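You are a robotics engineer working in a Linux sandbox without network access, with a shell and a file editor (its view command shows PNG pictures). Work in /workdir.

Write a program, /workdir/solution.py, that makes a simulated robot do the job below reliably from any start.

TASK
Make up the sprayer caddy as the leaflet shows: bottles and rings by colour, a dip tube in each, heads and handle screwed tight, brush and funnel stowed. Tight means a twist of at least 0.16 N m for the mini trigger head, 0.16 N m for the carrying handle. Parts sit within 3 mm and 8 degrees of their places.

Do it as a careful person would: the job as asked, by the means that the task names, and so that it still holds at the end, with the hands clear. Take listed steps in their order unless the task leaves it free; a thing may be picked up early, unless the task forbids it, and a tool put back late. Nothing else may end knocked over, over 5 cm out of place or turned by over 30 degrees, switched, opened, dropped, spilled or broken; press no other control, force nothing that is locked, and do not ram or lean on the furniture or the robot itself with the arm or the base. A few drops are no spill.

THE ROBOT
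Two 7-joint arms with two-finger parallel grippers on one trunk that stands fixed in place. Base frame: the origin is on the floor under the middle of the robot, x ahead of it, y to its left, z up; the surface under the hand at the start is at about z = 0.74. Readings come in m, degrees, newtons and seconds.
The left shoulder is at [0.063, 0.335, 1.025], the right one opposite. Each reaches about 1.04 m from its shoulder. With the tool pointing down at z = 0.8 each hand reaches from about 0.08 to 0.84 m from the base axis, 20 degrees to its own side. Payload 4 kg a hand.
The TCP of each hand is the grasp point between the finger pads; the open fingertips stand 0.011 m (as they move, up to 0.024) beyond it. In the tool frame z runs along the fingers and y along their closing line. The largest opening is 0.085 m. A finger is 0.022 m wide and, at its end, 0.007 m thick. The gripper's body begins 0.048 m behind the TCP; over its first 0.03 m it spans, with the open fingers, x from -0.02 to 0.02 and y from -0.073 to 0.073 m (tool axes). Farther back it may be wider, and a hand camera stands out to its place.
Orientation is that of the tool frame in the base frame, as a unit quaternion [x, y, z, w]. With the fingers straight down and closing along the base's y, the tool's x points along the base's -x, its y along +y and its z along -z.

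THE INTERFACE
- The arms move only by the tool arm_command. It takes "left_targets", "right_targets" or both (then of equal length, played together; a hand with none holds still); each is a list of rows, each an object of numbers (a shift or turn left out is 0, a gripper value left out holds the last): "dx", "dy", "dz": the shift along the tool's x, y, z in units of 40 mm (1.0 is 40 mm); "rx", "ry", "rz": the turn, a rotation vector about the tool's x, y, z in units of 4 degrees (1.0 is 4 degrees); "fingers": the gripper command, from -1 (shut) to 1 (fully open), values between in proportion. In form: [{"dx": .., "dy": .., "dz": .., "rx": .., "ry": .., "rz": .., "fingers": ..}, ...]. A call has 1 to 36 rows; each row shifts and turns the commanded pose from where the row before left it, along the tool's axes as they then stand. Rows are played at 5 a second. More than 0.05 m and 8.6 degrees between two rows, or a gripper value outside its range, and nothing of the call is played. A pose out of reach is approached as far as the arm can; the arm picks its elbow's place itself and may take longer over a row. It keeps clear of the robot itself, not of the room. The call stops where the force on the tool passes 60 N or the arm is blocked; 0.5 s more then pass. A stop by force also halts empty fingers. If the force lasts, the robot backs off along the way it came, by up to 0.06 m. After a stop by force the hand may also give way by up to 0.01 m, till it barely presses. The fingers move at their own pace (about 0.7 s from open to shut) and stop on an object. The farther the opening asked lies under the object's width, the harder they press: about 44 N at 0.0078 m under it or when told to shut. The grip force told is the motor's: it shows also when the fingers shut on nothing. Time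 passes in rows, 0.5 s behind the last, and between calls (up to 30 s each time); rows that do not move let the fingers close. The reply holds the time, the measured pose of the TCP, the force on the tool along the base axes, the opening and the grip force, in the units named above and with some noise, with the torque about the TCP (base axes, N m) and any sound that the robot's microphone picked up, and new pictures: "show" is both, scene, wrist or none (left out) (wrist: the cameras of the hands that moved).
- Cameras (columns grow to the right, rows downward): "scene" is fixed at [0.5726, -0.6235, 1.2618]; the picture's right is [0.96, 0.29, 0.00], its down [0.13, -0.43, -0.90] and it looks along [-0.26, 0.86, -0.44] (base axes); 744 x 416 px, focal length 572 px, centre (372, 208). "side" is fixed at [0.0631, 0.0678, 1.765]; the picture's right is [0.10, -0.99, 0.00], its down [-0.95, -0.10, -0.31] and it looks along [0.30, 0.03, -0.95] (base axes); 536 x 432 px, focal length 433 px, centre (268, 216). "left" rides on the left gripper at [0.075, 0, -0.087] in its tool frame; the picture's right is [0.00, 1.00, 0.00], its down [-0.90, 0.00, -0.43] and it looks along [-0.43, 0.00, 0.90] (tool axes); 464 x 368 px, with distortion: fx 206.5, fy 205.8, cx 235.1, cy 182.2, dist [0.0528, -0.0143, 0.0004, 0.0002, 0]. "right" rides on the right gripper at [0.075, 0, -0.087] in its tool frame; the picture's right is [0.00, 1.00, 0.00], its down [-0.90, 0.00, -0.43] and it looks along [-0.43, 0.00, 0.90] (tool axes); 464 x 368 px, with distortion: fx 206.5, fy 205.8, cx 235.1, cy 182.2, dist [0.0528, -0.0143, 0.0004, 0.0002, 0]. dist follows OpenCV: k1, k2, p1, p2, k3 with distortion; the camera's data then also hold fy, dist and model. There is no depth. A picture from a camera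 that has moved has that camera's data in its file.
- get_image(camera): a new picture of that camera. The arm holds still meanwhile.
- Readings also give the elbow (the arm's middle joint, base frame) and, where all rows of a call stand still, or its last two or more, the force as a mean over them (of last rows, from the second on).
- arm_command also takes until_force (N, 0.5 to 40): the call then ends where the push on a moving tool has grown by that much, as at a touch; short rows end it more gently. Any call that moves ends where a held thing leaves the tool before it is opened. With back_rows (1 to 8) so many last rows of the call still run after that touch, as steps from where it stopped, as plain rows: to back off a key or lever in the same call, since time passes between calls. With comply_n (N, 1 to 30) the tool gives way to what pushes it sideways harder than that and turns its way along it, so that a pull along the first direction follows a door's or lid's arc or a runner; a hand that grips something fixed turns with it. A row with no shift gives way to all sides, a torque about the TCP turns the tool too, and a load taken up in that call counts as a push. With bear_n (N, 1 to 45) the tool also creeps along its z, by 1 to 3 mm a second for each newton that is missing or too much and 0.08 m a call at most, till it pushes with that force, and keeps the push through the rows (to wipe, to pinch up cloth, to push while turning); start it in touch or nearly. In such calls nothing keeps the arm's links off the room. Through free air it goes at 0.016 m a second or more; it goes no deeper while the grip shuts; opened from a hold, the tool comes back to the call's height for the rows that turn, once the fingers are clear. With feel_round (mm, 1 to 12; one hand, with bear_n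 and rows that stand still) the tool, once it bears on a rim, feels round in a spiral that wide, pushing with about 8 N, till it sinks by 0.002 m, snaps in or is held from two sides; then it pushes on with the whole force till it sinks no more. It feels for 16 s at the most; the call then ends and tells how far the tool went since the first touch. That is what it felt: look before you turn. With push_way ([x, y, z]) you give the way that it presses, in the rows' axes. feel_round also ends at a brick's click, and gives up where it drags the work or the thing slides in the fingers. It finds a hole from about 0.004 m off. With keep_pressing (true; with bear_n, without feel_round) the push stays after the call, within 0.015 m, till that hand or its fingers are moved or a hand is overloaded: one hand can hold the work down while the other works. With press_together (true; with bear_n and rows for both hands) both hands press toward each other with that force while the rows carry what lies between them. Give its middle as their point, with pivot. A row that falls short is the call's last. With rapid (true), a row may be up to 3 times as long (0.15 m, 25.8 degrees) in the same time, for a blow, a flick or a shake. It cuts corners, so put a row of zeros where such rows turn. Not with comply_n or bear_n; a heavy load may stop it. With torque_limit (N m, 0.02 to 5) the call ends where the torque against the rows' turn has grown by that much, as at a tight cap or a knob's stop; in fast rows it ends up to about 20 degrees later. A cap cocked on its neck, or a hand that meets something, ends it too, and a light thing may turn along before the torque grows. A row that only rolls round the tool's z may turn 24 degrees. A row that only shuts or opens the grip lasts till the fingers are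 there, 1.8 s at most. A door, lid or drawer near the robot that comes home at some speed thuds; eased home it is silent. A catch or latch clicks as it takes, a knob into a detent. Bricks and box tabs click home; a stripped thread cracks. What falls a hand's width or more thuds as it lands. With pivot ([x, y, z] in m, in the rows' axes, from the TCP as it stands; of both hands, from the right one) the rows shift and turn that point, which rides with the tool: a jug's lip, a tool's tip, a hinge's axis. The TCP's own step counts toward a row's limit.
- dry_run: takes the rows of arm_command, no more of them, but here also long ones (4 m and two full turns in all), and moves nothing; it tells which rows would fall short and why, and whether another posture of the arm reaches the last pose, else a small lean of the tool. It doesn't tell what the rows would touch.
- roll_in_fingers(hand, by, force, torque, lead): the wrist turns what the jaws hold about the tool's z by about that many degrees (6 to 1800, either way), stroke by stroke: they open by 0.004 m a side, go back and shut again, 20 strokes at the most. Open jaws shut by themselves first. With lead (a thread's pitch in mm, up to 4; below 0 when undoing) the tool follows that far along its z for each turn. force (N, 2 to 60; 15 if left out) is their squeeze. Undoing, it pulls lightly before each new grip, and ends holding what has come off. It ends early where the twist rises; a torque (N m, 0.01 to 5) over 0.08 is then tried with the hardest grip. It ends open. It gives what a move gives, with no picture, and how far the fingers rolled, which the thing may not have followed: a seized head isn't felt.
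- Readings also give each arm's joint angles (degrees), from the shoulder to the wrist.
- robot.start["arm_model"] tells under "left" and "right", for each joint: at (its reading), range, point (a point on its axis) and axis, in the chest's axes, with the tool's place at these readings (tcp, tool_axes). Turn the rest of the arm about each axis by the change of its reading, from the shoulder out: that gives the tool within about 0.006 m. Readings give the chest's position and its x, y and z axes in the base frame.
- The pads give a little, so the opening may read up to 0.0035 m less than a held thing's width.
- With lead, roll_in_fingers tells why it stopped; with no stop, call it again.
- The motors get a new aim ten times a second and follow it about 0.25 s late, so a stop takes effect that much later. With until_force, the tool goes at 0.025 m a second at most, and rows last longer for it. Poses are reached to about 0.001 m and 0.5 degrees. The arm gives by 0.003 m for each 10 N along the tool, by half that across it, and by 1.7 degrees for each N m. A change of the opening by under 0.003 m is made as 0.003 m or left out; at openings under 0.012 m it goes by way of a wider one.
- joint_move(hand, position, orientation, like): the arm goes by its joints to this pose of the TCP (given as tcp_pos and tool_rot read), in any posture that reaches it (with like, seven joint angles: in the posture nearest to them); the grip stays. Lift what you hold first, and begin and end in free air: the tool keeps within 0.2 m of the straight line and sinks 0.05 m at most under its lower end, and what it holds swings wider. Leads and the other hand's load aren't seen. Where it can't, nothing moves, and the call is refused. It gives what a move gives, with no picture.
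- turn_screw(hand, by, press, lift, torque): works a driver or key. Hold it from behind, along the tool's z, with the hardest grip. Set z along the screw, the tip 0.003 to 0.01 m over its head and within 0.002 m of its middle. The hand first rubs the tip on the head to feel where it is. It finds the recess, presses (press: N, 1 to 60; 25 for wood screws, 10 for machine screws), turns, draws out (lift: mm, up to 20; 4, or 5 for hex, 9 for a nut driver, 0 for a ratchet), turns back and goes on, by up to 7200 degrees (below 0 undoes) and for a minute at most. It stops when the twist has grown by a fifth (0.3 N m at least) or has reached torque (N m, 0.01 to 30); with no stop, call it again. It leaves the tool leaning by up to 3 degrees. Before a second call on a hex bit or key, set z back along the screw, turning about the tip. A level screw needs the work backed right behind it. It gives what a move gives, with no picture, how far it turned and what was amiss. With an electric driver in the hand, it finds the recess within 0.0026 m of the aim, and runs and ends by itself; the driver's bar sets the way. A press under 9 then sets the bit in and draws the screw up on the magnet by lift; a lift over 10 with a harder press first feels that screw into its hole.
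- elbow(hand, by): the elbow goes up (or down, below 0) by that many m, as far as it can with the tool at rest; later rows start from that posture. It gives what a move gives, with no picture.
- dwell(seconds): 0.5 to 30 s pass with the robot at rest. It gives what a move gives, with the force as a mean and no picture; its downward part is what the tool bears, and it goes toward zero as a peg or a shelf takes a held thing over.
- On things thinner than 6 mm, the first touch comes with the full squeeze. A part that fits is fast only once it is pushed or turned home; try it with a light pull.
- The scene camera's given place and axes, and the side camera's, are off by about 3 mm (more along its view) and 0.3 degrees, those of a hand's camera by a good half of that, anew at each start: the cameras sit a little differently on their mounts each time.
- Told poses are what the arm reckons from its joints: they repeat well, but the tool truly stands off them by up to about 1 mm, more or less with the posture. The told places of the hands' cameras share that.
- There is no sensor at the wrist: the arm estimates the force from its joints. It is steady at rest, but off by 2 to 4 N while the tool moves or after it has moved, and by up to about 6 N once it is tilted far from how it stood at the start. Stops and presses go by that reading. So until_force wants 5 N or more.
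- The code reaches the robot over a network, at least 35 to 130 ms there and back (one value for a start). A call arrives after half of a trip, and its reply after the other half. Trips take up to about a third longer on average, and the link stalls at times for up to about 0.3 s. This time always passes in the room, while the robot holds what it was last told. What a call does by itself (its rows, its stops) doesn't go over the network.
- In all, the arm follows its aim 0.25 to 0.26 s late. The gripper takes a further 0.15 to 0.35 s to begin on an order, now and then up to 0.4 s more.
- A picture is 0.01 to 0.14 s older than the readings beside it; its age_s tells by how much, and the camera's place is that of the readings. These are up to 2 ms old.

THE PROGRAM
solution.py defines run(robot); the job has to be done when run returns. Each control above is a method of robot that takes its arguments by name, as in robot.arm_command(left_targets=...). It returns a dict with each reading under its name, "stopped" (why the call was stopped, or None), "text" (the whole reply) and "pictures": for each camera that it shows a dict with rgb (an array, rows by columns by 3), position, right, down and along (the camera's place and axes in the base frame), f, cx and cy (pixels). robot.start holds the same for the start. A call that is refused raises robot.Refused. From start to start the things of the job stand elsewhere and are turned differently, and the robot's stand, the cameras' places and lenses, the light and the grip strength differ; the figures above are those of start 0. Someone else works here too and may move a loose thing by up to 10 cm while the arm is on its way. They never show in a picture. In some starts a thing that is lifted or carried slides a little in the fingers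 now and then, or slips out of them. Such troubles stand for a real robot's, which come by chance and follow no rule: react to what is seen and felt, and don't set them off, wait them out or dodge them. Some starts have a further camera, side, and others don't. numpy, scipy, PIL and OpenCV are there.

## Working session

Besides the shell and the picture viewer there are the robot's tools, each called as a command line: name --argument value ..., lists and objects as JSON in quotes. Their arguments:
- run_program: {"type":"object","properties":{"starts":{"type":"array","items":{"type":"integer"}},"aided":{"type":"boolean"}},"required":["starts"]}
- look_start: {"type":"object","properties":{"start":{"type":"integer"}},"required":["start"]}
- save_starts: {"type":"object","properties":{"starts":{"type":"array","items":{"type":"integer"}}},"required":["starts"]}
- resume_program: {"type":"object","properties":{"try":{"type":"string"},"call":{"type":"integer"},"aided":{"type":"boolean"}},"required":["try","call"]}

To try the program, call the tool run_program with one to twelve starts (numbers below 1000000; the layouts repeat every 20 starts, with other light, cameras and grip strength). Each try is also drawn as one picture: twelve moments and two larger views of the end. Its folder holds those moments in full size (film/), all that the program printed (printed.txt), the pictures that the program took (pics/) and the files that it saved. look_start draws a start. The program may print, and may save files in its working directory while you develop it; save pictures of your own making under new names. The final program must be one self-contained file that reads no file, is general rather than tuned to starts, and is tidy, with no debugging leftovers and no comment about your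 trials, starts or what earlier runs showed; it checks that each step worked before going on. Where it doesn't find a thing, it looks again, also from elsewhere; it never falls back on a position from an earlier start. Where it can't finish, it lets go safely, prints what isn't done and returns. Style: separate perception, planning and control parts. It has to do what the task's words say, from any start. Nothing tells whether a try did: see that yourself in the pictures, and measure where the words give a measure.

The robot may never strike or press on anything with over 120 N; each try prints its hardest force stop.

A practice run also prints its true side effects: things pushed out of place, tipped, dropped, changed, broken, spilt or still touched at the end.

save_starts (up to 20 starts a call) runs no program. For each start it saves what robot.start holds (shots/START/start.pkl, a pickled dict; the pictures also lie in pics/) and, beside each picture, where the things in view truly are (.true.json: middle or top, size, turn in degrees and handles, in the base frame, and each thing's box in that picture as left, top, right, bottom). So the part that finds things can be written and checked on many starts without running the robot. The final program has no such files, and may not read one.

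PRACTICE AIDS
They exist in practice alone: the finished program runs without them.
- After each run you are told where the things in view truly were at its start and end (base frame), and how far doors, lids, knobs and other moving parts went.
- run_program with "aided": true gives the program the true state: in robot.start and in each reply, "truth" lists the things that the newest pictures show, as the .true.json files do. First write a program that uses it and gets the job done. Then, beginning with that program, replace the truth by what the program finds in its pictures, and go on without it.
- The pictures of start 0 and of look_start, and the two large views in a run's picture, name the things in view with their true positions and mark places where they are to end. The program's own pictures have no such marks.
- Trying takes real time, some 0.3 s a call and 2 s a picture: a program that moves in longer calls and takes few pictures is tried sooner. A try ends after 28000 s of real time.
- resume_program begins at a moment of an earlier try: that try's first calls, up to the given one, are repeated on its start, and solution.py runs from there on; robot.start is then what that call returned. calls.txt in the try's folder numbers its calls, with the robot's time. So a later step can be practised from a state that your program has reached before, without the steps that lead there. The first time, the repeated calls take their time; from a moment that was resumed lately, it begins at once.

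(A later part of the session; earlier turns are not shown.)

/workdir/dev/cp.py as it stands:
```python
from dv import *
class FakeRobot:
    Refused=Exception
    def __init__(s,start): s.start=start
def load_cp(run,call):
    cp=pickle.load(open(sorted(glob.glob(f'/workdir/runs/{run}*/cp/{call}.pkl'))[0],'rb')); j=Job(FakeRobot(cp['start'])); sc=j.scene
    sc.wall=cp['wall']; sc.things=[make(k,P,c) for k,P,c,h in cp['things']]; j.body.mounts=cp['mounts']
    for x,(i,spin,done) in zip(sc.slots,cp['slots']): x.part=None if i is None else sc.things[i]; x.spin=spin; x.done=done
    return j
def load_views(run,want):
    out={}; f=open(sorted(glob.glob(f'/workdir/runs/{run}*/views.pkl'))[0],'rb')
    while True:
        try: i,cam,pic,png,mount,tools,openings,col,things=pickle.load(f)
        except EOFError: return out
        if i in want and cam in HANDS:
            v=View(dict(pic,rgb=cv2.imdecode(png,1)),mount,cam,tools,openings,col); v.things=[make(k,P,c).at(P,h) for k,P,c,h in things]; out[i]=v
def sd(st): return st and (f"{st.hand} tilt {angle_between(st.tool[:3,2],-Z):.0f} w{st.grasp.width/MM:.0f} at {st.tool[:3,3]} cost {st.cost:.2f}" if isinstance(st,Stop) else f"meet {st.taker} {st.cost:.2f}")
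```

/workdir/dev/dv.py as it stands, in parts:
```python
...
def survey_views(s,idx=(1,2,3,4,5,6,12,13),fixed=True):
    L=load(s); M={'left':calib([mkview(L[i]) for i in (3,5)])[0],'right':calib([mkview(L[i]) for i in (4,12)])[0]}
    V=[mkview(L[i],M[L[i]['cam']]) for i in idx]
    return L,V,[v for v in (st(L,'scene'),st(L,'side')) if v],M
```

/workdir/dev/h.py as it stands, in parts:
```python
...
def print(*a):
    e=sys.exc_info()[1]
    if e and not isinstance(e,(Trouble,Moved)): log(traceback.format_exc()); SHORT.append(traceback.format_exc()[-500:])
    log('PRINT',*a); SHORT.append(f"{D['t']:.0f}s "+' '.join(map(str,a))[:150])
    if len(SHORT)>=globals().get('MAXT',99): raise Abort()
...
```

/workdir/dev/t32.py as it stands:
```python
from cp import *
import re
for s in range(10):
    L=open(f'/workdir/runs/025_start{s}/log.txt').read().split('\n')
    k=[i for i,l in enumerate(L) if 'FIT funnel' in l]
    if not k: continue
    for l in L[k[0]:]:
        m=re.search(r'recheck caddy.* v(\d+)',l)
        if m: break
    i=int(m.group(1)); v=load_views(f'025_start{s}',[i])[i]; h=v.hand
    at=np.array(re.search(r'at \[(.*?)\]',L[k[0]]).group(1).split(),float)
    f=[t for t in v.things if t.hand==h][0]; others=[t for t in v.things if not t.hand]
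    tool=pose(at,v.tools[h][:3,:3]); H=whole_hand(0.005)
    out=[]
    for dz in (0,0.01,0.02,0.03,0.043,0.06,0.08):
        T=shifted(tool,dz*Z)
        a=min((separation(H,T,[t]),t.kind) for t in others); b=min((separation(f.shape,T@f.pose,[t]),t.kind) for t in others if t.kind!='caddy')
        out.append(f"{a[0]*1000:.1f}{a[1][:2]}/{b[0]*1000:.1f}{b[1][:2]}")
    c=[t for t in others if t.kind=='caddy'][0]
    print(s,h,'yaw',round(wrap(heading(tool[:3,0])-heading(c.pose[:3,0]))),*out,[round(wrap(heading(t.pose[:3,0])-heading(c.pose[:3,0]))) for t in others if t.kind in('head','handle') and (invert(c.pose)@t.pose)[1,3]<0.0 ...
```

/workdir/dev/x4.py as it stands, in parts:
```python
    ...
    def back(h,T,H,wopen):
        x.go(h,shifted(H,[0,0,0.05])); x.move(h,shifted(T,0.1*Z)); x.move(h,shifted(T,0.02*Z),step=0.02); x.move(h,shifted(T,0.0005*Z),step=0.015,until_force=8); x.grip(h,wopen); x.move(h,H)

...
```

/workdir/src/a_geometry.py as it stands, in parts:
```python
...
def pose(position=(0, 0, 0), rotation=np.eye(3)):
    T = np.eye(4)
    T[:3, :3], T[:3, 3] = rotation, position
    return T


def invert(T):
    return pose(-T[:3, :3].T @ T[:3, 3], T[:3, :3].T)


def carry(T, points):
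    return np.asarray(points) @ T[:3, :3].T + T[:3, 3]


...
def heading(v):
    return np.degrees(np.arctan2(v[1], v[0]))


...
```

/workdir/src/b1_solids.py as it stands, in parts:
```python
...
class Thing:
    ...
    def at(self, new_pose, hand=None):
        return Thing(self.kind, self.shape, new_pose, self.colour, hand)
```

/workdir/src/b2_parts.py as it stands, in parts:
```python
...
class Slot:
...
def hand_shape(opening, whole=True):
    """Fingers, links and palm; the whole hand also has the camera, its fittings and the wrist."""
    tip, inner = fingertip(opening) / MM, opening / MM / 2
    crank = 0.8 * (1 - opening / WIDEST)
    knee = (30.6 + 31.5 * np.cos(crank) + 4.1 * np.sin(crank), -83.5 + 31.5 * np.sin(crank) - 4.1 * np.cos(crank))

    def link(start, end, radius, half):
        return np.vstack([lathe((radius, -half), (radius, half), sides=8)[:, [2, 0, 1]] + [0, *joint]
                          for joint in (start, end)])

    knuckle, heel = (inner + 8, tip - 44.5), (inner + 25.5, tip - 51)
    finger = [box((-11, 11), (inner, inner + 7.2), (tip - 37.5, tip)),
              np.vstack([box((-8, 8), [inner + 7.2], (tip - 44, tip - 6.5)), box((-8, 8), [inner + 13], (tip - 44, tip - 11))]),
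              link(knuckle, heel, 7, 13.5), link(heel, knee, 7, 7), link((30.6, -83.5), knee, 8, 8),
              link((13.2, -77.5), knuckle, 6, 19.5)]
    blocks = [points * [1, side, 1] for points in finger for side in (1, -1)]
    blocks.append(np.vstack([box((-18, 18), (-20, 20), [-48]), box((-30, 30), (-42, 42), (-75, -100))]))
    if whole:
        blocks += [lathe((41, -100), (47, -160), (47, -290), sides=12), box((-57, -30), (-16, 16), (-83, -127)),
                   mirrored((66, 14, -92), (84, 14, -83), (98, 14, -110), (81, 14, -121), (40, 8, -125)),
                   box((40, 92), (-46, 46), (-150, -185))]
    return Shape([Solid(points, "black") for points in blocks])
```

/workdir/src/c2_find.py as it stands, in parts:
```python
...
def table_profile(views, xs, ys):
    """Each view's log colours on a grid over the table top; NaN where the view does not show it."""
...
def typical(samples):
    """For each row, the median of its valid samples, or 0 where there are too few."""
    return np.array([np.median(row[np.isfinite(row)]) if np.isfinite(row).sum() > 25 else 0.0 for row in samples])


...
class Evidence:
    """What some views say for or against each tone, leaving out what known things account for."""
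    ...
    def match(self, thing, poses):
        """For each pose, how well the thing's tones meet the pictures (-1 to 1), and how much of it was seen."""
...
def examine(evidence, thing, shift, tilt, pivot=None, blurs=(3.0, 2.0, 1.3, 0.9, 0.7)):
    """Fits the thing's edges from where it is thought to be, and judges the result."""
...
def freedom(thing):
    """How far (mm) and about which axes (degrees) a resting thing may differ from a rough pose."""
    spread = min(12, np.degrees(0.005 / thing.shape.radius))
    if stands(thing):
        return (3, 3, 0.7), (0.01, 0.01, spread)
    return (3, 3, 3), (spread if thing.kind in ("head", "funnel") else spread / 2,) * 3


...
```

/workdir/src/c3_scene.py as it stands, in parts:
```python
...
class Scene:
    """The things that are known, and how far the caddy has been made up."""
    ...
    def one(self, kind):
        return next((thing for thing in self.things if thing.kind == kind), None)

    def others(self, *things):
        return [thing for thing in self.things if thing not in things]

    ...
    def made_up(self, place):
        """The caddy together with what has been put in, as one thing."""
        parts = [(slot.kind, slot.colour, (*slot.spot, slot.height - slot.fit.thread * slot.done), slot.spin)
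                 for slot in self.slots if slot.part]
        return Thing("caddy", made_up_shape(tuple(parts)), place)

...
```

```bash
cd /workdir/dev; cat > t38.py <<'E'
from cp import *
import re
def scene_at(v):
    sc=Scene(.5); sc.things=v.things; c=sc.one('caddy'); back=invert(c.pose)
    for x in sc.slots:
        for t in sc.things:
            if t.kind==x.kind and not t.hand and t not in sc.seated and np.linalg.norm(carry(back,t.pose[:3,3])-[*x.spot,x.height])<.008:
                x.part=t; x.done=True; x.spin=heading((back@t.pose)[:3,0]); break
    return sc
if __name__=='__main__':
  for s,ids in ((4,[85]),(5,[113,112,109]),(8,[117,124,125,131,116,110]),(9,[214,239]),(1,[137,139,140]),(2,[124,125,126])):
    for i,v in load_views(f'025_start{s}',ids).items():
        sc=scene_at(v); c=sc.one('caddy')
        a=examine(Evidence([v],sc.others(c)),c.at(c.pose),*freedom(c)); ev=Evidence([v],sc.others(c,*sc.seated)); b=examine(ev,sc.made_up(c.pose),*freedom(c))
        print(s,i,len(sc.seated),*[f"| s{o.support:.2f} m{o.match:.2f} e{o.edges} {o.in_sight} {(o.thing.pose[:2,3]-c.pose[:2,3])*1000}" for o in (a,b)],ev.match(b.thing,b.thing.pose[None])[1])
E
python3 t38.py
```

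```text
4 85 12 | s0.29 m-0.50 e9 False [1.641 1.328] | s0.03 m-0.50 e1 False [0.008 1.232] [0.]
5 109 14 | s0.73 m-0.16 e331 True [-0.998  0.345] | s0.70 m-0.25 e201 True [-0.769  0.035] [0.384]
5 112 14 | s0.66 m-0.40 e273 False [-0.349  0.299] | s0.60 m-0.29 e220 True [-0.908  0.104] [0.506]
5 113 15 | s0.27 m-0.50 e286 True [1.634 3.266] | s0.29 m-0.47 e240 True [-0.404  1.639] [0.536]
8 110 14 | s0.69 m-0.02 e364 True [-0.208  0.024] | s0.66 m-0.06 e242 True [0.012 0.036] [0.562]
8 116 14 | s0.87 m-0.08 e313 True [-0.217  0.279] | s0.74 m-0.21 e179 True [0.053 0.43 ] [0.518]
8 117 15 | s0.23 m-0.65 e299 True [-2.096  1.942] | s0.29 m-0.48 e235 True [1.899 4.046] [0.664]
8 124 15 | s0.15 m-0.59 e119 False [0.029 6.484] | s0.20 m-0.65 e86 True [1.594 2.403] [0.345]
8 125 15 | s0.25 m-0.60 e183 False [-1.116  5.431] | s0.27 m-0.62 e178 True [1.55  1.889] [0.489]
8 131 16 | s0.13 m-0.73 e191 False [ 1.256 -4.014] | s0.12 m-0.69 e143 True [4.051 0.444] [0.431]
9 214 11 | s0.21 m-0.73 e288 True [5.018 5.097] | s0.22 m-0.66 e267 True [4.029 0.888] [0.625]
9 239 12 | s0.51 m-0.32 e361 True [2.018 0.708] | s0.53 m-0.32 e231 True [2.061 0.119] [0.563]
1 137 16 | s0.73 m-0.02 e195 False [ 2.579 -0.207] | s0.62 m-0.14 e101 True [ 2.406 -0.32 ] [0.351]
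1 139 16 | s0.71 m-0.21 e329 False [ 0.241 -0.547] | s0.67 m-0.33 e208 True [ 0.368 -0.657] [0.645]
1 140 17 | s0.66 m-0.17 e311 True [ 0.52  -1.483] | s0.64 m-0.47 e217 True [ 0.551 -1.584] [0.406]
2 124 16 | s0.76 m-0.16 e302 False [-0.23   0.215] | s0.72 m-0.22 e209 True [-0.372  0.118] [0.463]
2 125 16 | s0.76 m-0.15 e303 False [-0.207  0.358] | s0.73 m-0.24 e213 True [-0.057  0.256] [0.464]
2 126 17 | s0.78 m-0.06 e291 True [ 1.661 -0.174] | s0.74 m-0.35 e218 True [ 1.814 -0.443] [0.554]
```

```bash
cd /workdir; python3 - <<'E'
p='src/b2_parts.py'; s=open(p).read()
s=s.replace('''              link(knuckle, heel, 7, 13.5), link(heel, knee, 7, 7), link((30.6, -83.5), knee, 8, 8),
''','''              link(knuckle, heel, 7, 13.5), link(heel, knee, *((9, 13.5) if whole else (7, 7))),
              link((30.6, -83.5), knee, *((10, 13.5) if whole else (8, 8))),
''')
s=s.replace('"""Fingers, links and palm; the whole hand also has the camera, its fittings and the wrist."""','"""Fingers, links and palm; the whole hand also has the camera, its fittings, the wrist and a margin round the links."""')
open(p,'w').write(s)
E
cd dev; python3 t32.py; cat > t39.py <<'E'
from cp import *
import warnings; warnings.simplefilter('ignore')
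def find_edge(views):
    xs = np.arange(0.17, 0.42, 0.002)
    grids = table_profile(views, xs, np.arange(-0.25, 0.42, 0.005))
    steps = np.linalg.norm(grids[:, 4:] - grids[:, :-4], axis=3)
    heights = typical(steps.swapaxes(0, 1).reshape(len(xs) - 4, -1))
    return xs,heights
for s in range(10):
    vs=load_views(f'025_start{s}',range(1,9)); xs,h=find_edge(list(vs.values())); k=np.flatnonzero((h>0.04)&(h>=np.roll(h,1))&(h>=np.roll(h,-1)))
    print(s,[(round(xs[i+2],3),round(h[i],2)) for i in k], 'floor',np.median(h[-30:]).round(3))
for s in range(10,20):
    xs,h=find_edge(survey_views(s)[1]); k=np.flatnonzero((h>0.04)&(h>=np.roll(h,1))&(h>=np.roll(h,-1)))
    print(s,[(round(xs[i+2],3),round(h[i],2)) for i in k], 'floor',np.median(h[-30:]).round(3))
E
python3 t39.py | sed 's/np.float[0-9]*//g'
```

```text
0 left yaw 135 0.5ha/7.0bo 0.6ha/7.0bo 3.1ha/13.1bo 2.8ha/13.8ri 2.9ha/16.1he 6.1ha/15.9he 14.7ha/11.7ha [-75, 75, -120]
1 left yaw 1 6.3ha/7.0bo 5.0ha/7.0bo 5.1ha/13.0bo 5.5ha/13.8ri 12.6ha/14.1he 20.0bo/13.3he 20.0bo/20.0bo [0, 0, -91]
2 left yaw 15 7.1ha/6.9bo 6.0ha/6.9bo 6.0ha/13.1bo 7.1ha/13.8ri 14.4ha/15.9he 20.0bo/15.8he 20.0bo/20.0bo [-166, 73, -127]
3 left yaw -15 5.4ha/6.9bo 3.8ha/6.9bo 3.8ha/13.1bo 4.5ha/13.8ri 9.6ha/13.7he 15.1ha/12.8he 20.0bo/20.0bo [30, -24, 70]
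4 left yaw 165 7.5ha/6.9bo 4.3ha/6.9bo 4.3ha/13.0bo 5.1ha/13.9ri 9.6ha/14.7he 15.3ha/13.8he 20.0bo/20.0bo [-150, 86, -148]
5 right yaw 135 1.6he/7.0bo 5.9he/7.0bo 11.4he/13.0bo 11.9he/13.8ri 15.8he/13.6he 20.0bo/12.5he 20.0bo/20.0he [-23, 76, 14]
7 left yaw 45 1.3ha/6.9bo -0.0ha/6.9bo -0.1ha/13.1bo -0.1ha/13.7ri 2.4ha/13.9he 11.7ha/12.8he 19.2he/18.9ha [48, 149, -135]
8 left yaw 30 -1.0ha/6.9bo -1.2ha/6.9bo -1.4ha/13.0bo -1.5ha/13.9ri -1.3ha/16.2he 4.5ha/16.0he 15.5ha/11.8ha [90, 75, 74]
9 left yaw 45 4.3he/7.0bo 0.5ha/7.0bo 0.4ha/13.1bo 1.2ha/13.8ri 7.9ha/14.0he 16.4ha/12.4he 18.9he/20.0bo [-150, -158, 51, 149]
0 [((0.174), (2.99)), ((0.232), (0.07)), ((0.242), (0.07)), ((0.254), (0.12)), ((0.26), (0.12)), ((0.268), (0.09)), ((0.288), (0.06)), ((0.298), (0.05)), ((0.306), (0.07)), ((0.32), (0.1)), ((0.33), (0.14)), ((0.334), (0.13)), ((0.344), (0.09)), ((0.354), (0.1)), ((0.36), (0.08)), ((0.37), (0.08)), ((0.376), (0.07)), ((0.384), (0.07)), ((0.392), (0.09))] floor 0.07
1 [((0.174), (0.05)), ((0.182), (0.05)), ((0.186), (0.05)), ((0.202), (2.25)), ((0.254), (0.12)), ((0.278), (0.58)), ((0.342), (0.07)), ((0.352), (0.07)), ((0.356), (0.07)), ((0.364), (0.06)), ((0.37), (0.05)), ((0.384), (0.04)), ((0.408), (0.04))] floor 0.041
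2 [((0.178), (0.05)), ((0.182), (0.05)), ((0.2), (2.47)), ((0.252), (0.09)), ((0.276), (0.6)), ((0.358), (0.05)), ((0.362), (0.05)), ((0.366), (0.05)), ((0.382), (0.05)), ((0.388), (0.05)), ((0.404), (0.04))] floor 0.04
3 [((0.176), (0.04)), ((0.182), (0.05)), ((0.202), (2.15)), ((0.256), (0.08)), ((0.266), (0.1)), ((0.276), (0.58)), ((0.322), (0.04)), ((0.328), (0.05)), ((0.342), (0.07)), ((0.356), (0.07)), ((0.378), (0.05)), ((0.4), (0.06)), ((0.41), (0.08)), ((0.414), (0.08))] floor 0.052
4 [((0.184), (0.07)), ((0.204), (2.46)), ((0.254), (0.14)), ((0.278), (0.64)), ((0.33), (0.04)), ((0.34), (0.04)), ((0.414), (0.06))] floor 0.028
5 [((0.18), (0.06)), ((0.202), (2.2)), ((0.254), (0.13)), ((0.276), (0.63)), ((0.372), (0.06)), ((0.386), (0.07)), ((0.404), (0.09)), ((0.41), (0.07)), ((0.414), (0.07))] floor 0.062
6 [((0.182), (0.06)), ((0.192), (0.17)), ((0.2), (1.5)), ((0.212), (0.12)), ((0.226), (0.13)), ((0.322), (0.06)), ((0.332), (0.05)), ((0.356), (0.13)), ((0.362), (0.12)), ((0.372), (0.12)), ((0.378), (0.1)), ((0.382), (0.08)), ((0.404), (0.15)), ((0.408), (0.12))] floor 0.107
7 [((0.178), (0.05)), ((0.182), (0.05)), ((0.186), (0.05)), ((0.202), (1.89)), ((0.27), (0.08)), ((0.292), (0.07)), ((0.296), (0.06)), ((0.324), (0.83)), ((0.368), (0.05)), ((0.376), (0.05)), ((0.394), (0.09)), ((0.4), (0.11))] floor 0.052
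8 [((0.202), (2.52)), ((0.256), (0.06)), ((0.262), (0.05)), ((0.266), (0.05)), ((0.276), (0.33)), ((0.344), (0.05)), ((0.354), (0.07)), ((0.364), (0.05)), ((0.374), (0.06)), ((0.382), (0.05)), ((0.386), (0.05))] floor 0.049
9 [((0.174), (0.09)), ((0.182), (0.05)), ((0.202), (2.32)), ((0.228), (0.16)), ((0.31), (0.05)), ((0.318), (0.04)), ((0.336), (0.06)), ((0.344), (0.06)), ((0.36), (0.09)), ((0.374), (0.12)), ((0.382), (0.14)), ((0.396), (0.14)), ((0.402), (0.15))] floor 0.109
10 [((0.174), (0.06)), ((0.184), (0.06)), ((0.202), (2.38)), ((0.272), (0.09)), ((0.29), (0.05)), ((0.294), (0.05)), ((0.304), (0.04)), ((0.326), (0.99))] floor 0.026
11 [((0.174), (0.05)), ((0.18), (0.05)), ((0.186), (0.05)), ((0.204), (2.63)), ((0.274), (0.08)), ((0.29), (0.04)), ((0.294), (0.05)), ((0.328), (0.87)), ((0.384), (0.04)), ((0.388), (0.04))] floor 0.031
12 [((0.178), (0.09)), ((0.182), (0.09)), ((0.186), (0.09)), ((0.202), (2.84)), ((0.226), (0.23)), ((0.31), (0.09)), ((0.324), (0.12)), ((0.328), (0.12)), ((0.336), (0.1)), ((0.34), (0.11)), ((0.36), (0.04)), ((0.38), (0.09)), ((0.394), (0.15)), ((0.408), (0.11))] floor 0.087
13 [((0.178), (0.1)), ((0.188), (0.1)), ((0.202), (2.63)), ((0.226), (0.25)), ((0.304), (0.05)), ((0.312), (0.05)), ((0.32), (0.05)), ((0.338), (0.05)), ((0.342), (0.04)), ((0.358), (0.04)), ((0.364), (0.05)), ((0.376), (0.08)), ((0.38), (0.08)), ((0.396), (0.07)), ((0.408), (0.08))] floor 0.062
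14 [((0.174), (0.08)), ((0.182), (0.08)), ((0.2), (2.09)), ((0.224), (0.04)), ((0.234), (0.04)), ((0.262), (0.09)), ((0.276), (0.41)), ((0.33), (0.05)), ((0.374), (0.06)), ((0.38), (0.05)), ((0.388), (0.05)), ((0.402), (0.07))] floor 0.05
15 [((0.174), (0.08)), ((0.182), (0.08)), ((0.202), (2.52)), ((0.226), (0.22)), ((0.272), (0.04)), ((0.278), (0.05)), ((0.286), (0.06)), ((0.29), (0.06)), ((0.296), (0.06)), ((0.31), (0.04)), ((0.368), (0.14)), ((0.372), (0.14)), ((0.4), (0.11)), ((0.408), (0.09))] floor 0.094
16 [((0.176), (0.05)), ((0.182), (0.05)), ((0.2), (2.32)), ((0.256), (0.08)), ((0.276), (0.55)), ((0.316), (0.05)), ((0.32), (0.05)), ((0.33), (0.06)), ((0.404), (0.04))] floor 0.033
17 [((0.184), (0.04)), ((0.2), (2.21)), ((0.27), (0.09)), ((0.286), (0.06)), ((0.292), (0.05)), ((0.326), (0.93)), ((0.398), (0.06)), ((0.404), (0.06)), ((0.408), (0.07)), ((0.414), (0.08))] floor 0.037
18 [((0.184), (0.06)), ((0.204), (2.79)), ((0.228), (0.23)), ((0.31), (0.07)), ((0.318), (0.08)), ((0.322), (0.08)), ((0.328), (0.09)), ((0.34), (0.12)), ((0.348), (0.11)), ((0.356), (0.09)), ((0.414), (0.15))] floor 0.069
19 [((0.184), (0.05)), ((0.202), (2.54)), ((0.258), (0.09)), ((0.278), (0.55)), ((0.346), (0.04)), ((0.356), (0.06)), ((0.362), (0.06)), ((0.366), (0.05)), ((0.378), (0.04)), ((0.39), (0.05)), ((0.414), (0.15))] floor 0.053
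```

```bash
cd /workdir; wc -l src/*.py dev/h.py; cat src/a_geometry.py src/b1_solids.py
```

```text
   103 src/a_geometry.py
   180 src/b1_solids.py
   244 src/b2_parts.py
   299 src/c1_vision.py
   290 src/c2_find.py
   224 src/c3_scene.py
   103 src/d_arm.py
   186 src/e1_space.py
    91 src/e2_grasps.py
   284 src/e3_plan.py
   110 src/f1_body.py
   119 src/f2_moves.py
   332 src/f3_skills.py
   195 src/g_job.py
   100 dev/h.py
  2860 total
"""Makes up the sprayer caddy: bottles, rings, dip tubes, trigger heads, handle, brush and funnel.

The file has these parts: geometry, part models, perception, planning, control and the job itself.
Lengths are in metres and angles in degrees, unless a name or a comment says otherwise.
"""
import itertools
from dataclasses import dataclass, field, replace
from functools import cached_property, lru_cache

import cv2
import numpy as np
from scipy.spatial import ConvexHull
from scipy.spatial.transform import Rotation

# ======================================================================================
# Geometry
# ======================================================================================

MM = 0.001
X, Y, Z = np.eye(3)
DOWN = np.diag([-1.0, 1.0, -1.0])      # fingers straight down, closing along the base's y


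def unit(v):
    v = np.asarray(v, float)
    return v / np.maximum(np.linalg.norm(v, axis=-1, keepdims=True), 1e-12)


def turn(axis, degrees):
    return Rotation.from_rotvec(unit(axis) * np.radians(degrees)).as_matrix()


def pose(position=(0, 0, 0), rotation=np.eye(3)):
    T = np.eye(4)
    T[:3, :3], T[:3, 3] = rotation, position
    return T


def invert(T):
    return pose(-T[:3, :3].T @ T[:3, 3], T[:3, :3].T)


def carry(T, points):
    return np.asarray(points) @ T[:3, :3].T + T[:3, 3]


def shifted(T, shift):
    return pose(T[:3, 3] + shift, T[:3, :3])


def turned(T, axis, degrees, centre):
    R = turn(axis, degrees)
    return pose(centre + R @ (T[:3, 3] - centre), R @ T[:3, :3])


def rotation_vector(R):
    return Rotation.from_matrix(R).as_rotvec()


def angle_between(a, b):
    return np.degrees(np.arccos(np.clip(np.sum(unit(a) * unit(b), axis=-1), -1, 1)))


def turn_between(A, B):
    return np.degrees(np.linalg.norm(rotation_vector(A[:3, :3].T @ B[:3, :3])))


def gap(A, B):
    return np.linalg.norm(A[:3, 3] - B[:3, 3])


def heading(v):
    return np.degrees(np.arctan2(v[1], v[0]))


def wrap(degrees, period=360):
    return (degrees + period / 2) % period - period / 2


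def swing(a, b):
    """The shortest rotation that takes direction a to direction b."""
    axis = np.cross(a, b)
    if np.linalg.norm(axis) < 1e-9:
        axis = np.cross(a, X if abs(unit(a)[0]) < 0.9 else Y)
    return turn(axis, angle_between(a, b))


def spins(turns, count=24):
    """The turns about the z axis that a symmetry allows."""
    count = turns or count
    return np.array([pose(rotation=turn(Z, 360 * k / count)) for k in range(count)])


def orthonormal(R):
    u, _, vt = np.linalg.svd(R)
    return u @ vt


def blend(A, B, share):
    spin = Rotation.from_rotvec(share * rotation_vector(A[:3, :3].T @ B[:3, :3])).as_matrix()
    return pose(A[:3, 3] + share * (B[:3, 3] - A[:3, 3]), A[:3, :3] @ spin)


# ======================================================================================
# Part models: every thing is a union of convex solids, each with a tone (its look)
# ======================================================================================

def box(xs, ys, zs):
    return np.array(list(itertools.product(xs, ys, zs)), float)


def lathe(*profile, sides=24):
    """Circles (radius, height) round the z axis."""
    angles = (np.arange(sides) + 0.5) * 2 * np.pi / sides
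    return np.vstack([np.c_[1.004 * r * np.cos(angles), 1.004 * r * np.sin(angles), np.full(sides, z)]
                      for r, z in profile])


def slab(half_x, half_y, corner, *heights):
    """Rectangles with round corners."""
    angles = np.radians(np.linspace(0, 90, 4))
    quarter = np.c_[half_x - corner + corner * np.cos(angles), half_y - corner + corner * np.sin(angles)]
    return np.array([(sx * x, sy * y, z) for x, y in quarter for sx in (-1, 1) for sy in (-1, 1) for z in heights])


def mirrored(*corners):
    """Corners (x, y, z) together with their images at -y."""
    return np.vstack([corners, np.array(corners) * [1, -1, 1]])


def rounded(points, radius):
    """The solid that a ball sweeps while its centre stays within the points."""
    ball = unit([v for v in itertools.product((-1, 0, 1), repeat=3) if any(v)])
    return (np.asarray(points, float)[:, None] + radius * ball).reshape(-1, 3)


def spread_directions(count):
    z = 1 - (2 * np.arange(count) + 1) / count
    angles = np.arange(count) * np.pi * (3 - np.sqrt(5))
    return np.c_[np.sqrt(1 - z * z) * np.cos(angles), np.sqrt(1 - z * z) * np.sin(angles), z]


class Solid:
    """The convex hull of points given in millimetres."""

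    def __init__(self, points, tone=None):
        self.hull = ConvexHull(np.asarray(points, float) * MM)
        self.tone = tone
        self.corners = self.hull.points[self.hull.vertices]
        _, first = np.unique(np.round(self.hull.equations, 5) + 0.0, axis=0, return_index=True)
        self.planes = self.hull.equations[first]

    def edges(self):
        """Rows of: both ends and the normals of both faces."""
        hull = self.hull
        face, side = np.nonzero(hull.neighbors > np.arange(len(hull.neighbors))[:, None])
        ends = [hull.points[hull.simplices[face, (side + k) % 3]] for k in (1, 2)]
        normals = [hull.equations[face, :3], hull.equations[hull.neighbors[face, side], :3]]
        return np.stack(ends + normals, axis=1)[angle_between(*normals) > 0.5]

    def scatter(self, spacing):
        """Evenly spread surface points, their normals and the area that each stands for."""
        triangles = self.hull.points[self.hull.simplices]
        areas = np.linalg.norm(np.cross(*(triangles[:, 1:] - triangles[:, :1]).transpose(1, 0, 2)), axis=1) / 2
        count = max(12, int(areas.sum() / spacing ** 2))
        random = np.random.default_rng(0)
        faces = random.choice(len(areas), 12 * count, p=areas / areas.sum())
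        points = np.einsum("nk,nkj->nj", random.dirichlet(np.ones(3), len(faces)), triangles[faces])
        chosen, nearest = [], np.ones(len(points))
        for _ in range(count):
            chosen.append(np.argmax(nearest))
            nearest = np.minimum(nearest, np.linalg.norm(points - points[chosen[-1]], axis=1))
        return points[chosen], self.hull.equations[faces[chosen], :3], np.full(count, areas.sum() / count)


class Shape:
    """Solids in one frame. Marks are skins and openings that are seen but do not count as matter."""

    SIGHTS = spread_directions(160)

    def __init__(self, solids, marks=(), spacing=5.0):
        self.solids, self.faces, self.spacing = list(solids), list(solids) + list(marks), spacing * MM
        self.corners = np.vstack([solid.corners for solid in self.solids])
        self.low, self.high = self.corners.min(axis=0), self.corners.max(axis=0)
        self.centre = (self.low + self.high) / 2
        self.radius = np.linalg.norm(self.corners - self.centre, axis=1).max()
        self.planes = np.vstack([solid.planes for solid in self.solids])
        self.firsts = np.cumsum([0] + [len(solid.planes) for solid in self.solids[:-1]])

    def distance(self, points):
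        """A lower bound of the distance to the shape; negative inside."""
        heights = points @ self.planes[:, :3].T + self.planes[:, 3]
        return np.maximum.reduceat(heights, self.firsts, axis=1).min(axis=1)

    def hides(self, eyes, points, slack=0.35 * MM):
        """Whether the shape, made thinner by the slack, lies between the eyes and the points."""
        at_point = points @ self.planes[:, :3].T + self.planes[:, 3] + slack
        at_eye = np.atleast_2d(eyes) @ self.planes[:, :3].T + self.planes[:, 3] + slack
        with np.errstate(divide="ignore", invalid="ignore"):
            crossing = at_eye / (at_eye - at_point)
        enter = np.where(at_eye > 0, np.where(at_point > 0, 2.0, crossing), 0.0)
        leave = np.where((at_eye <= 0) & (at_point > 0), crossing, 1.0)
        return (np.maximum.reduceat(enter, self.firsts, axis=1)
                < np.minimum.reduceat(leave, self.firsts, axis=1)).any(axis=1)

    @cached_property
    def edges(self):
        """All edges, the face that each belongs to and whether it is a sharp one."""
        lists = [face.edges() for face in self.faces]
        edges = np.vstack(lists)
        owners = np.repeat(np.arange(len(lists)), [len(rows) for rows in lists])
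        return edges, owners, angle_between(edges[:, 2], edges[:, 3]) > 55

    @cached_property
    def skin(self):
        """For each tone: points, and the area that each shows to each direction of sight.

        Points with a negative area lie just outside the outline, where the tone should have ended.
        """
        surfaces = {}
        for face in self.faces:
            points, normals, areas = face.scatter(self.spacing)
            keep = np.full(len(points), face.tone is not None)
            for other in self.faces:
                if other is not face:
                    keep &= (points @ other.planes[:, :3].T + other.planes[:, 3]).max(axis=1) > 1e-6
            if keep.any():
                surfaces.setdefault(face.tone, []).append(np.c_[points, normals, areas][keep])
        skin = {}
        for tone, rows in surfaces.items():
            rows = np.vstack(rows)
            count = min(len(rows), int(20 + 100 / len(surfaces)))
            rows = rows[np.searchsorted(np.cumsum(rows[:, 6]), (np.arange(count) + 0.5) * rows[:, 6].sum() / count)]
            points, normals = rows[:, :3], rows[:, 3:6]
            shown = np.array([np.maximum(normals @ sight, 0) * ~self.hides(points + sight, points) for sight in self.SIGHTS])
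            halo = points[::2] + normals[::2] * (1.5 * MM + 0.08 * self.radius)
            beside = np.array([~self.hides(halo + sight, halo - sight, -1 * MM) for sight in self.SIGHTS])
            beside = beside * (shown.sum(axis=1) / (beside.sum(axis=1) + 3))[:, None]
            used = beside.any(axis=0) & (tone not in ("pale", "milky"))
            skin[tone] = np.vstack([points, halo[used]]), np.hstack([shown, -beside[:, used]]) / shown.sum(axis=1).max()
        return skin

    @cached_property
    def probes(self):
        """Points along the edges, dense enough to stand for the shape when it is checked against others."""
        edges = np.vstack([solid.edges() for solid in self.solids])
        points = np.vstack([np.linspace(start, end, 2 + int(np.linalg.norm(end - start) / (4 * MM)))
                            for start, end in edges[:, :2]])
        points = np.vstack([self.corners, points[self.distance(points) > -0.2 * MM]])
        return points[np.unique(np.round(points / (2.5 * MM)), axis=0, return_index=True)[1]]

    def nearest(self, points, limit):
        """The distance to the nearest of the points, or the limit if that is less."""
        reach = max(limit, 0)
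        points = points[np.all((points > self.low - reach) & (points < self.high + reach), axis=1)]
        return min(limit, self.distance(points).min()) if len(points) else limit


@dataclass(eq=False)
class Thing:
    """A shape at a pose: in the base frame or, while a hand holds it, in that hand's tool frame."""
    kind: str
    shape: Shape
    pose: np.ndarray
    colour: str = None
    hand: str = None

    @property
    def centre(self):
        return carry(self.pose, self.shape.centre)

    @property
    def lowest(self):
        return carry(self.pose, self.shape.corners)[:, 2].min()

    @property
    def name(self):
        return f"{self.colour} {self.kind}" if self.colour else self.kind

    def at(self, new_pose, hand=None):
        return Thing(self.kind, self.shape, new_pose, self.colour, hand)
```

```bash
cd /workdir; cat src/b2_parts.py
```

```text
POCKETS = dict(green=(50, -50), yellow=(-50, -50), red=(50, 50), blue=(-50, 50))     # in the caddy, mm
BRUSH_HOLE, FUNNEL_HOLE = (0, 66), (0, -64)
PEGS = (-94.5, -31.5, 31.5, 94.5)                                                     # along the peg board, mm
RACK_PLACES = dict(funnel=[(0, 0, 8)], brush=[(50, 0, 8)], tube=[(x, 0, 10) for x in (90, 126, 162, 198)])


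def disc(radius, height, tone=None, at=(0, 0)):
    return Solid(lathe((radius, height - 0.1), (radius, height + 0.1)) + [*at, 0], tone)


def caddy_shape(_):
    top = (34.8, 35.0)
    marks = [disc(6.4, 34.9, "dark", BRUSH_HOLE), disc(5, 34.9, "dark", FUNNEL_HOLE)]
    for colour, (x, y) in POCKETS.items():
        marks += [Solid(box((x - 21.7, x + 21.7), (y - 21.7, y + 21.7), top), "dark"),
                  Solid(box(np.sign(x) * np.array([75, 84.1]), (y - 20, y + 20), top), colour),
                  Solid(box((x - 20, x + 20), np.sign(y) * np.array([75, 84.1]), top), colour)]
    return Shape([Solid(slab(88, 88, 12, 0, 34.9)), Solid(lathe((3.8, 35), (3.8, 50), sides=12))], marks, 9)


def bottle_shape(colour):
    body = np.vstack([slab(19.5, 19.5, 4.5, 0), slab(21, 21, 5, 1.5, 72), lathe((15.3, 77.6))])
    return Shape([Solid(body, "milky"), Solid(lathe((9.7, 77.6), (9.7, 101)), "milky")],
                 [Solid(slab(21.15, 21.15, 5, 35, 66), colour), disc(7.5, 101)], 8)


def ring_shape(colour):
    return Shape([Solid(lathe((16, 0), (16, 9), sides=32), colour)], [disc(10.8, 0), disc(10.8, 9)], 3.5)


def tube_shape(_):
    return Shape([Solid(lathe((6, 86), (5.8, 97), (5, 98)), "white"), Solid(lathe((9.6, 84.9), (9.6, 86.3)), "white"),
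                  Solid(lathe((6.1, 72), (6.5, 77), (6.5, 84.9)), "white"),
                  Solid(lathe((2.1, 10), (2.1, 72), sides=12), "white"),
                  Solid(lathe((2.6, 0), (4.1, 3), (4.1, 10), sides=16), "blue")], spacing=3.5)


def brush_shape(_):
    return Shape([Solid(lathe((5.9, 0), (5.9, 64)), "teal"), Solid(lathe((7.5, 64), (7.5, 100)))],
                 [disc(7.3, 100, "white")], 4.5)


def funnel_shape(_):
    return Shape([Solid(lathe((4.2, 0), (4.3, 32.4), sides=16), "orange"),
                  Solid(lathe((4.3, 32.4), (22, 54.7), (22, 64), sides=32), "orange")], [disc(20.6, 64, "orange")])


def head_shape(_):
    """The collar's opening is at the origin; the nozzle points along x."""
    body = mirrored((-10.4, 6.5, 28.6), (-12.3, 6.5, 36.8), (-5.3, 6.5, 43.1), (24.5, 6.1, 41.5), (24.5, 6.1, 36.4),
                    (11.5, 6.5, 30))
    nozzle = lathe((5.2, 25), (5.2, 33.5), (4.2, 34.5), sides=16)[:, ::-1] + [0, 0, 38.6]
    trigger = mirrored((17.7, 4.6, 28.2), (24.1, 4.6, 31.5), (30, 4.6, 9.3), (26.4, 4.6, 9.3))
    return Shape([Solid(lathe((13.5, 0), (13.5, 13)), "white"), Solid(lathe((12.1, 13), (12.1, 25.5)), "white"),
                  Solid(rounded(body, 2.7), "white"), Solid(nozzle, "black"), Solid(trigger, "black")],
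                 [disc(10.5, 0)], 4.5)


def handle_shape(_):
    """The foot is at the origin; the bar lies along x."""
    return Shape([Solid(lathe((19, 0), (19, 5), sides=32), "black"), Solid(lathe((9.5, 5), (7, 30)), "black"),
                  Solid(lathe((7, 30), (7, 134)), "black"),
                  Solid(rounded(box((-27.8, 27.8), (-3.9, 3.9), (137, 145.8)), 4.2), "black")], [disc(4.5, 0)], 6)


def rack_shape(_):
    wide = (-25, 25)
    blocks = [box((-26.5, 222), (-35, 35), (0, 8)), box((-26.5, 69.5), wide, (8, 30.5)),
              box((69.5, 222), wide, (85, 94.6)), box((69.5, 77), wide, (8, 85)), box((214.5, 222), wide, (8, 85))]
    return Shape([Solid(block, "wood") for block in blocks], spacing=14)


def board_shape(_):
    pegs = [Solid(lathe((8.7, 10), (8.7, 20), sides=16) + [x, 0, 0], "wood") for x in PEGS]
    return Shape([Solid(box((-119.5, 119.5), (-25, 25), (0, 10)), "wood")] + pegs, spacing=10)


def leaflet_shape(_):
    """The middle of the lower edge is at the origin; the card leans back along x."""
    def patch(corners, proud, tone):
        flat = np.array([(depth, across, up) for across, up in corners for depth in (-proud, 2)], float)
        return Solid(flat @ turn(Y, 27).T + [0, 0, 2], tone)

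    prints = [[(-94, 12), (-163, 12), (-163, 81), (-94, 81)], [(39, 28), (18, 84), (-8, 86), (-33, 50), (-12, 12)],
              [(169, 205), (143, 244), (88, 231), (114, 186)]]
    return Shape([patch(itertools.product((-200, 200), (0, 298)), 0, "pale")],
                 [patch(corners, 0.2, "print") for corners in prints], 20)


def neighbours_shape(_):
    """Room that is left to the next work place, in the rack's frame."""
    return Shape([Solid(box((60, 450), (-300, -70), (0, 125))), Solid(box((330, 600), (-500, -170), (0, 300)))])


def unseen_shape(_):
    """Room that is kept clear of until the table has been looked at."""
    return Shape([Solid(box((200, 700), (-500, 700), (0, 125))), Solid(box((700, 1000), (-500, 700), (0, 300)))])


@dataclass(frozen=True)
class Kind:
    build: callable
    turns: int          # how many turns about its z axis leave it looking the same; 0 for a round thing
    ups: tuple          # its own directions that point up in the ways it comes to rest
    steady: int = 1     # how many of these, from the first on, are fit for setting it down


KINDS = dict(
    unseen=Kind(unseen_shape, 1, (Z,)),
    neighbours=Kind(neighbours_shape, 1, (Z,)),
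    caddy=Kind(caddy_shape, 1, (Z,)),
    rack=Kind(rack_shape, 1, (Z,)),
    board=Kind(board_shape, 2, (Z,)),
    leaflet=Kind(leaflet_shape, 1, (Z,)),
    bottle=Kind(bottle_shape, 4, (Z, X), 2),
    ring=Kind(ring_shape, 0, (Z,)),
    tube=Kind(tube_shape, 0, (unit([1, 0, 0.07]),)),
    brush=Kind(brush_shape, 0, (unit([1, 0, 0.025]), Z, -Z)),
    funnel=Kind(funnel_shape, 0, (unit([1, 0, 0.32]), -Z, Z, unit([1, 0, 0.8]), unit([1, 0, 2])), 2),
    handle=Kind(handle_shape, 2, (Z, unit([0, 1, -0.08])), 2),
    head=Kind(head_shape, 1, (Z, unit([0, 1, -0.1]), unit([0, -1, -0.1]), *spread_directions(28)), 3))


@lru_cache(maxsize=None)
def shape_of(kind, colour=None):
    return KINDS[kind].build(colour)


def make(kind, place, colour=None):
    return Thing(kind, shape_of(kind, colour), place, colour)


@lru_cache(maxsize=1)
def made_up_shape(parts):
    """The caddy with parts in it, each given by its kind, colour, place and spin. Only the colour codes keep their tones."""
    solids, marks = [], []
    for kind, colour, place, spin in (("caddy", None, (0, 0, 0), 0), *parts):
        shape = shape_of(kind, colour)
        for face in shape.faces:
            corners = carry(pose(place, turn(Z, spin)), face.corners) / MM
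            (solids if face in shape.solids else marks).append(Solid(corners, face.tone if colour or kind == "caddy" else None))
    return Shape(solids, marks, 9)


@dataclass(frozen=True)
class Fit:
    """How a kind of part goes into its place."""
    height: float           # of its origin over that of the bottle or caddy, when it has been set in
    depth: float            # how far it goes in from the mouth
    slack: float = 6 * MM   # nothing can hold it up this near to the end of that way
    thread: float = 0.0     # how much farther a thread draws it down
    winding: float = 0.0    # and the angle that this takes
    slide: float = 0.0      # the last of the way, which it slides by itself where a hand has no room
    taps: int = 7           # how often it may be tried at the mouth before its seat in the fingers is in doubt


ON_BOTTLE = ("ring", "tube", "head")
FITS = dict(bottle=Fit(6 * MM, 29 * MM), ring=Fit(78 * MM, 23 * MM, taps=3), tube=Fit(16.6 * MM, 84.5 * MM, taps=5),
            head=Fit(96 * MM, 19 * MM, 3.6 * MM, 6 * MM, 720, taps=13), handle=Fit(41.5 * MM, 8.5 * MM, 5 * MM, 3.75 * MM, 1080),
            funnel=Fit(6 * MM, 29 * MM, slide=10 * MM, taps=5), brush=Fit(6 * MM, 29 * MM, slide=12 * MM, taps=5))


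@dataclass(eq=False)
class Slot:
    """A place in the made-up caddy."""
    kind: str
    pocket: str = None
    part: Thing = None      # what has been put there
    spin: float = 0.0       # the part's turn against the caddy
    wound: float = 0.0      # how far it has been turned along its thread
    done: bool = False
    taps: int = 0           # tries at its mouth that have missed
    failures: float = 0.0

    @property
    def fit(self):
        return FITS[self.kind]

    @property
    def colour(self):
        return self.pocket if self.kind in ("bottle", "ring") else None

    @property
    def height(self):
        return self.fit.height + FITS["bottle"].height * (self.kind in ON_BOTTLE)

    @property
    def spot(self):
        return np.array(POCKETS.get(self.pocket) or dict(brush=BRUSH_HOLE, funnel=FUNNEL_HOLE).get(self.kind, (0, 0))) * MM

    @property
    def name(self):
        return f"{self.kind} at the {self.pocket} pocket" if self.pocket else self.kind


# The hand, in its tool frame.

WIDEST = 0.085
CAMERA = pose([0.075, 0, -0.0874], turn(Y, -25.45) @ turn(Z, 90))


def fingertip(opening):
    """How far the fingertips stand beyond the TCP; they swing forward as the fingers close."""
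    return np.sqrt(0.0575 ** 2 - (opening / 2 - 0.0057) ** 2) - 0.033


@lru_cache(maxsize=8)
def pads_shape(opening):
    """The finger ends as the hand's own camera sees them."""
    tip, inner = fingertip(opening) / MM, opening / MM / 2 + 0.8
    arc = [(6.2 + 5.2 * np.cos(a), tip - 5.2 + 5.2 * np.sin(a)) for a in np.radians([0, 30, 60, 90])]
    outline = [(side * x, z) for side in (1, -1) for x, z in [(11.4, tip - 37.8)] + arc]
    rubber, plate = (np.array([(x, inner + y, z) for x, z in outline for y in ys]) for ys in ((0, 0.9), (0.9, 6)))
    back = np.array([(x, inner + y, tip - z) for x in (-8.2, 8.2) for y, z in ((6, 7), (12.1, 11), (12.1, 37.8), (6, 37.8))])
    return Shape([Solid(points * [1, side, 1], tone) for side in (1, -1)
                  for points, tone in ((rubber, "dark"), (plate, None), (back, "dark"))])


@lru_cache(maxsize=24)
def hand_shape(opening, whole=True):
    """Fingers, links and palm; the whole hand also has the camera, its fittings, the wrist and a margin round the links."""
    tip, inner = fingertip(opening) / MM, opening / MM / 2
    crank = 0.8 * (1 - opening / WIDEST)
    knee = (30.6 + 31.5 * np.cos(crank) + 4.1 * np.sin(crank), -83.5 + 31.5 * np.sin(crank) - 4.1 * np.cos(crank))

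    def link(start, end, radius, half):
        return np.vstack([lathe((radius, -half), (radius, half), sides=8)[:, [2, 0, 1]] + [0, *joint]
                          for joint in (start, end)])

    knuckle, heel = (inner + 8, tip - 44.5), (inner + 25.5, tip - 51)
    finger = [box((-11, 11), (inner, inner + 7.2), (tip - 37.5, tip)),
              np.vstack([box((-8, 8), [inner + 7.2], (tip - 44, tip - 6.5)), box((-8, 8), [inner + 13], (tip - 44, tip - 11))]),
              link(knuckle, heel, 7, 13.5), link(heel, knee, *((9, 13.5) if whole else (7, 7))),
              link((30.6, -83.5), knee, *((10, 13.5) if whole else (8, 8))),
              link((13.2, -77.5), knuckle, 6, 19.5)]
    blocks = [points * [1, side, 1] for points in finger for side in (1, -1)]
    blocks.append(np.vstack([box((-18, 18), (-20, 20), [-48]), box((-30, 30), (-42, 42), (-75, -100))]))
    if whole:
        blocks += [lathe((41, -100), (47, -160), (47, -290), sides=12), box((-57, -30), (-16, 16), (-83, -127)),
                   mirrored((66, 14, -92), (84, 14, -83), (98, 14, -110), (81, 14, -121), (40, 8, -125)),
                   box((40, 92), (-46, 46), (-150, -185))]
    return Shape([Solid(points, "black") for points in blocks])
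```

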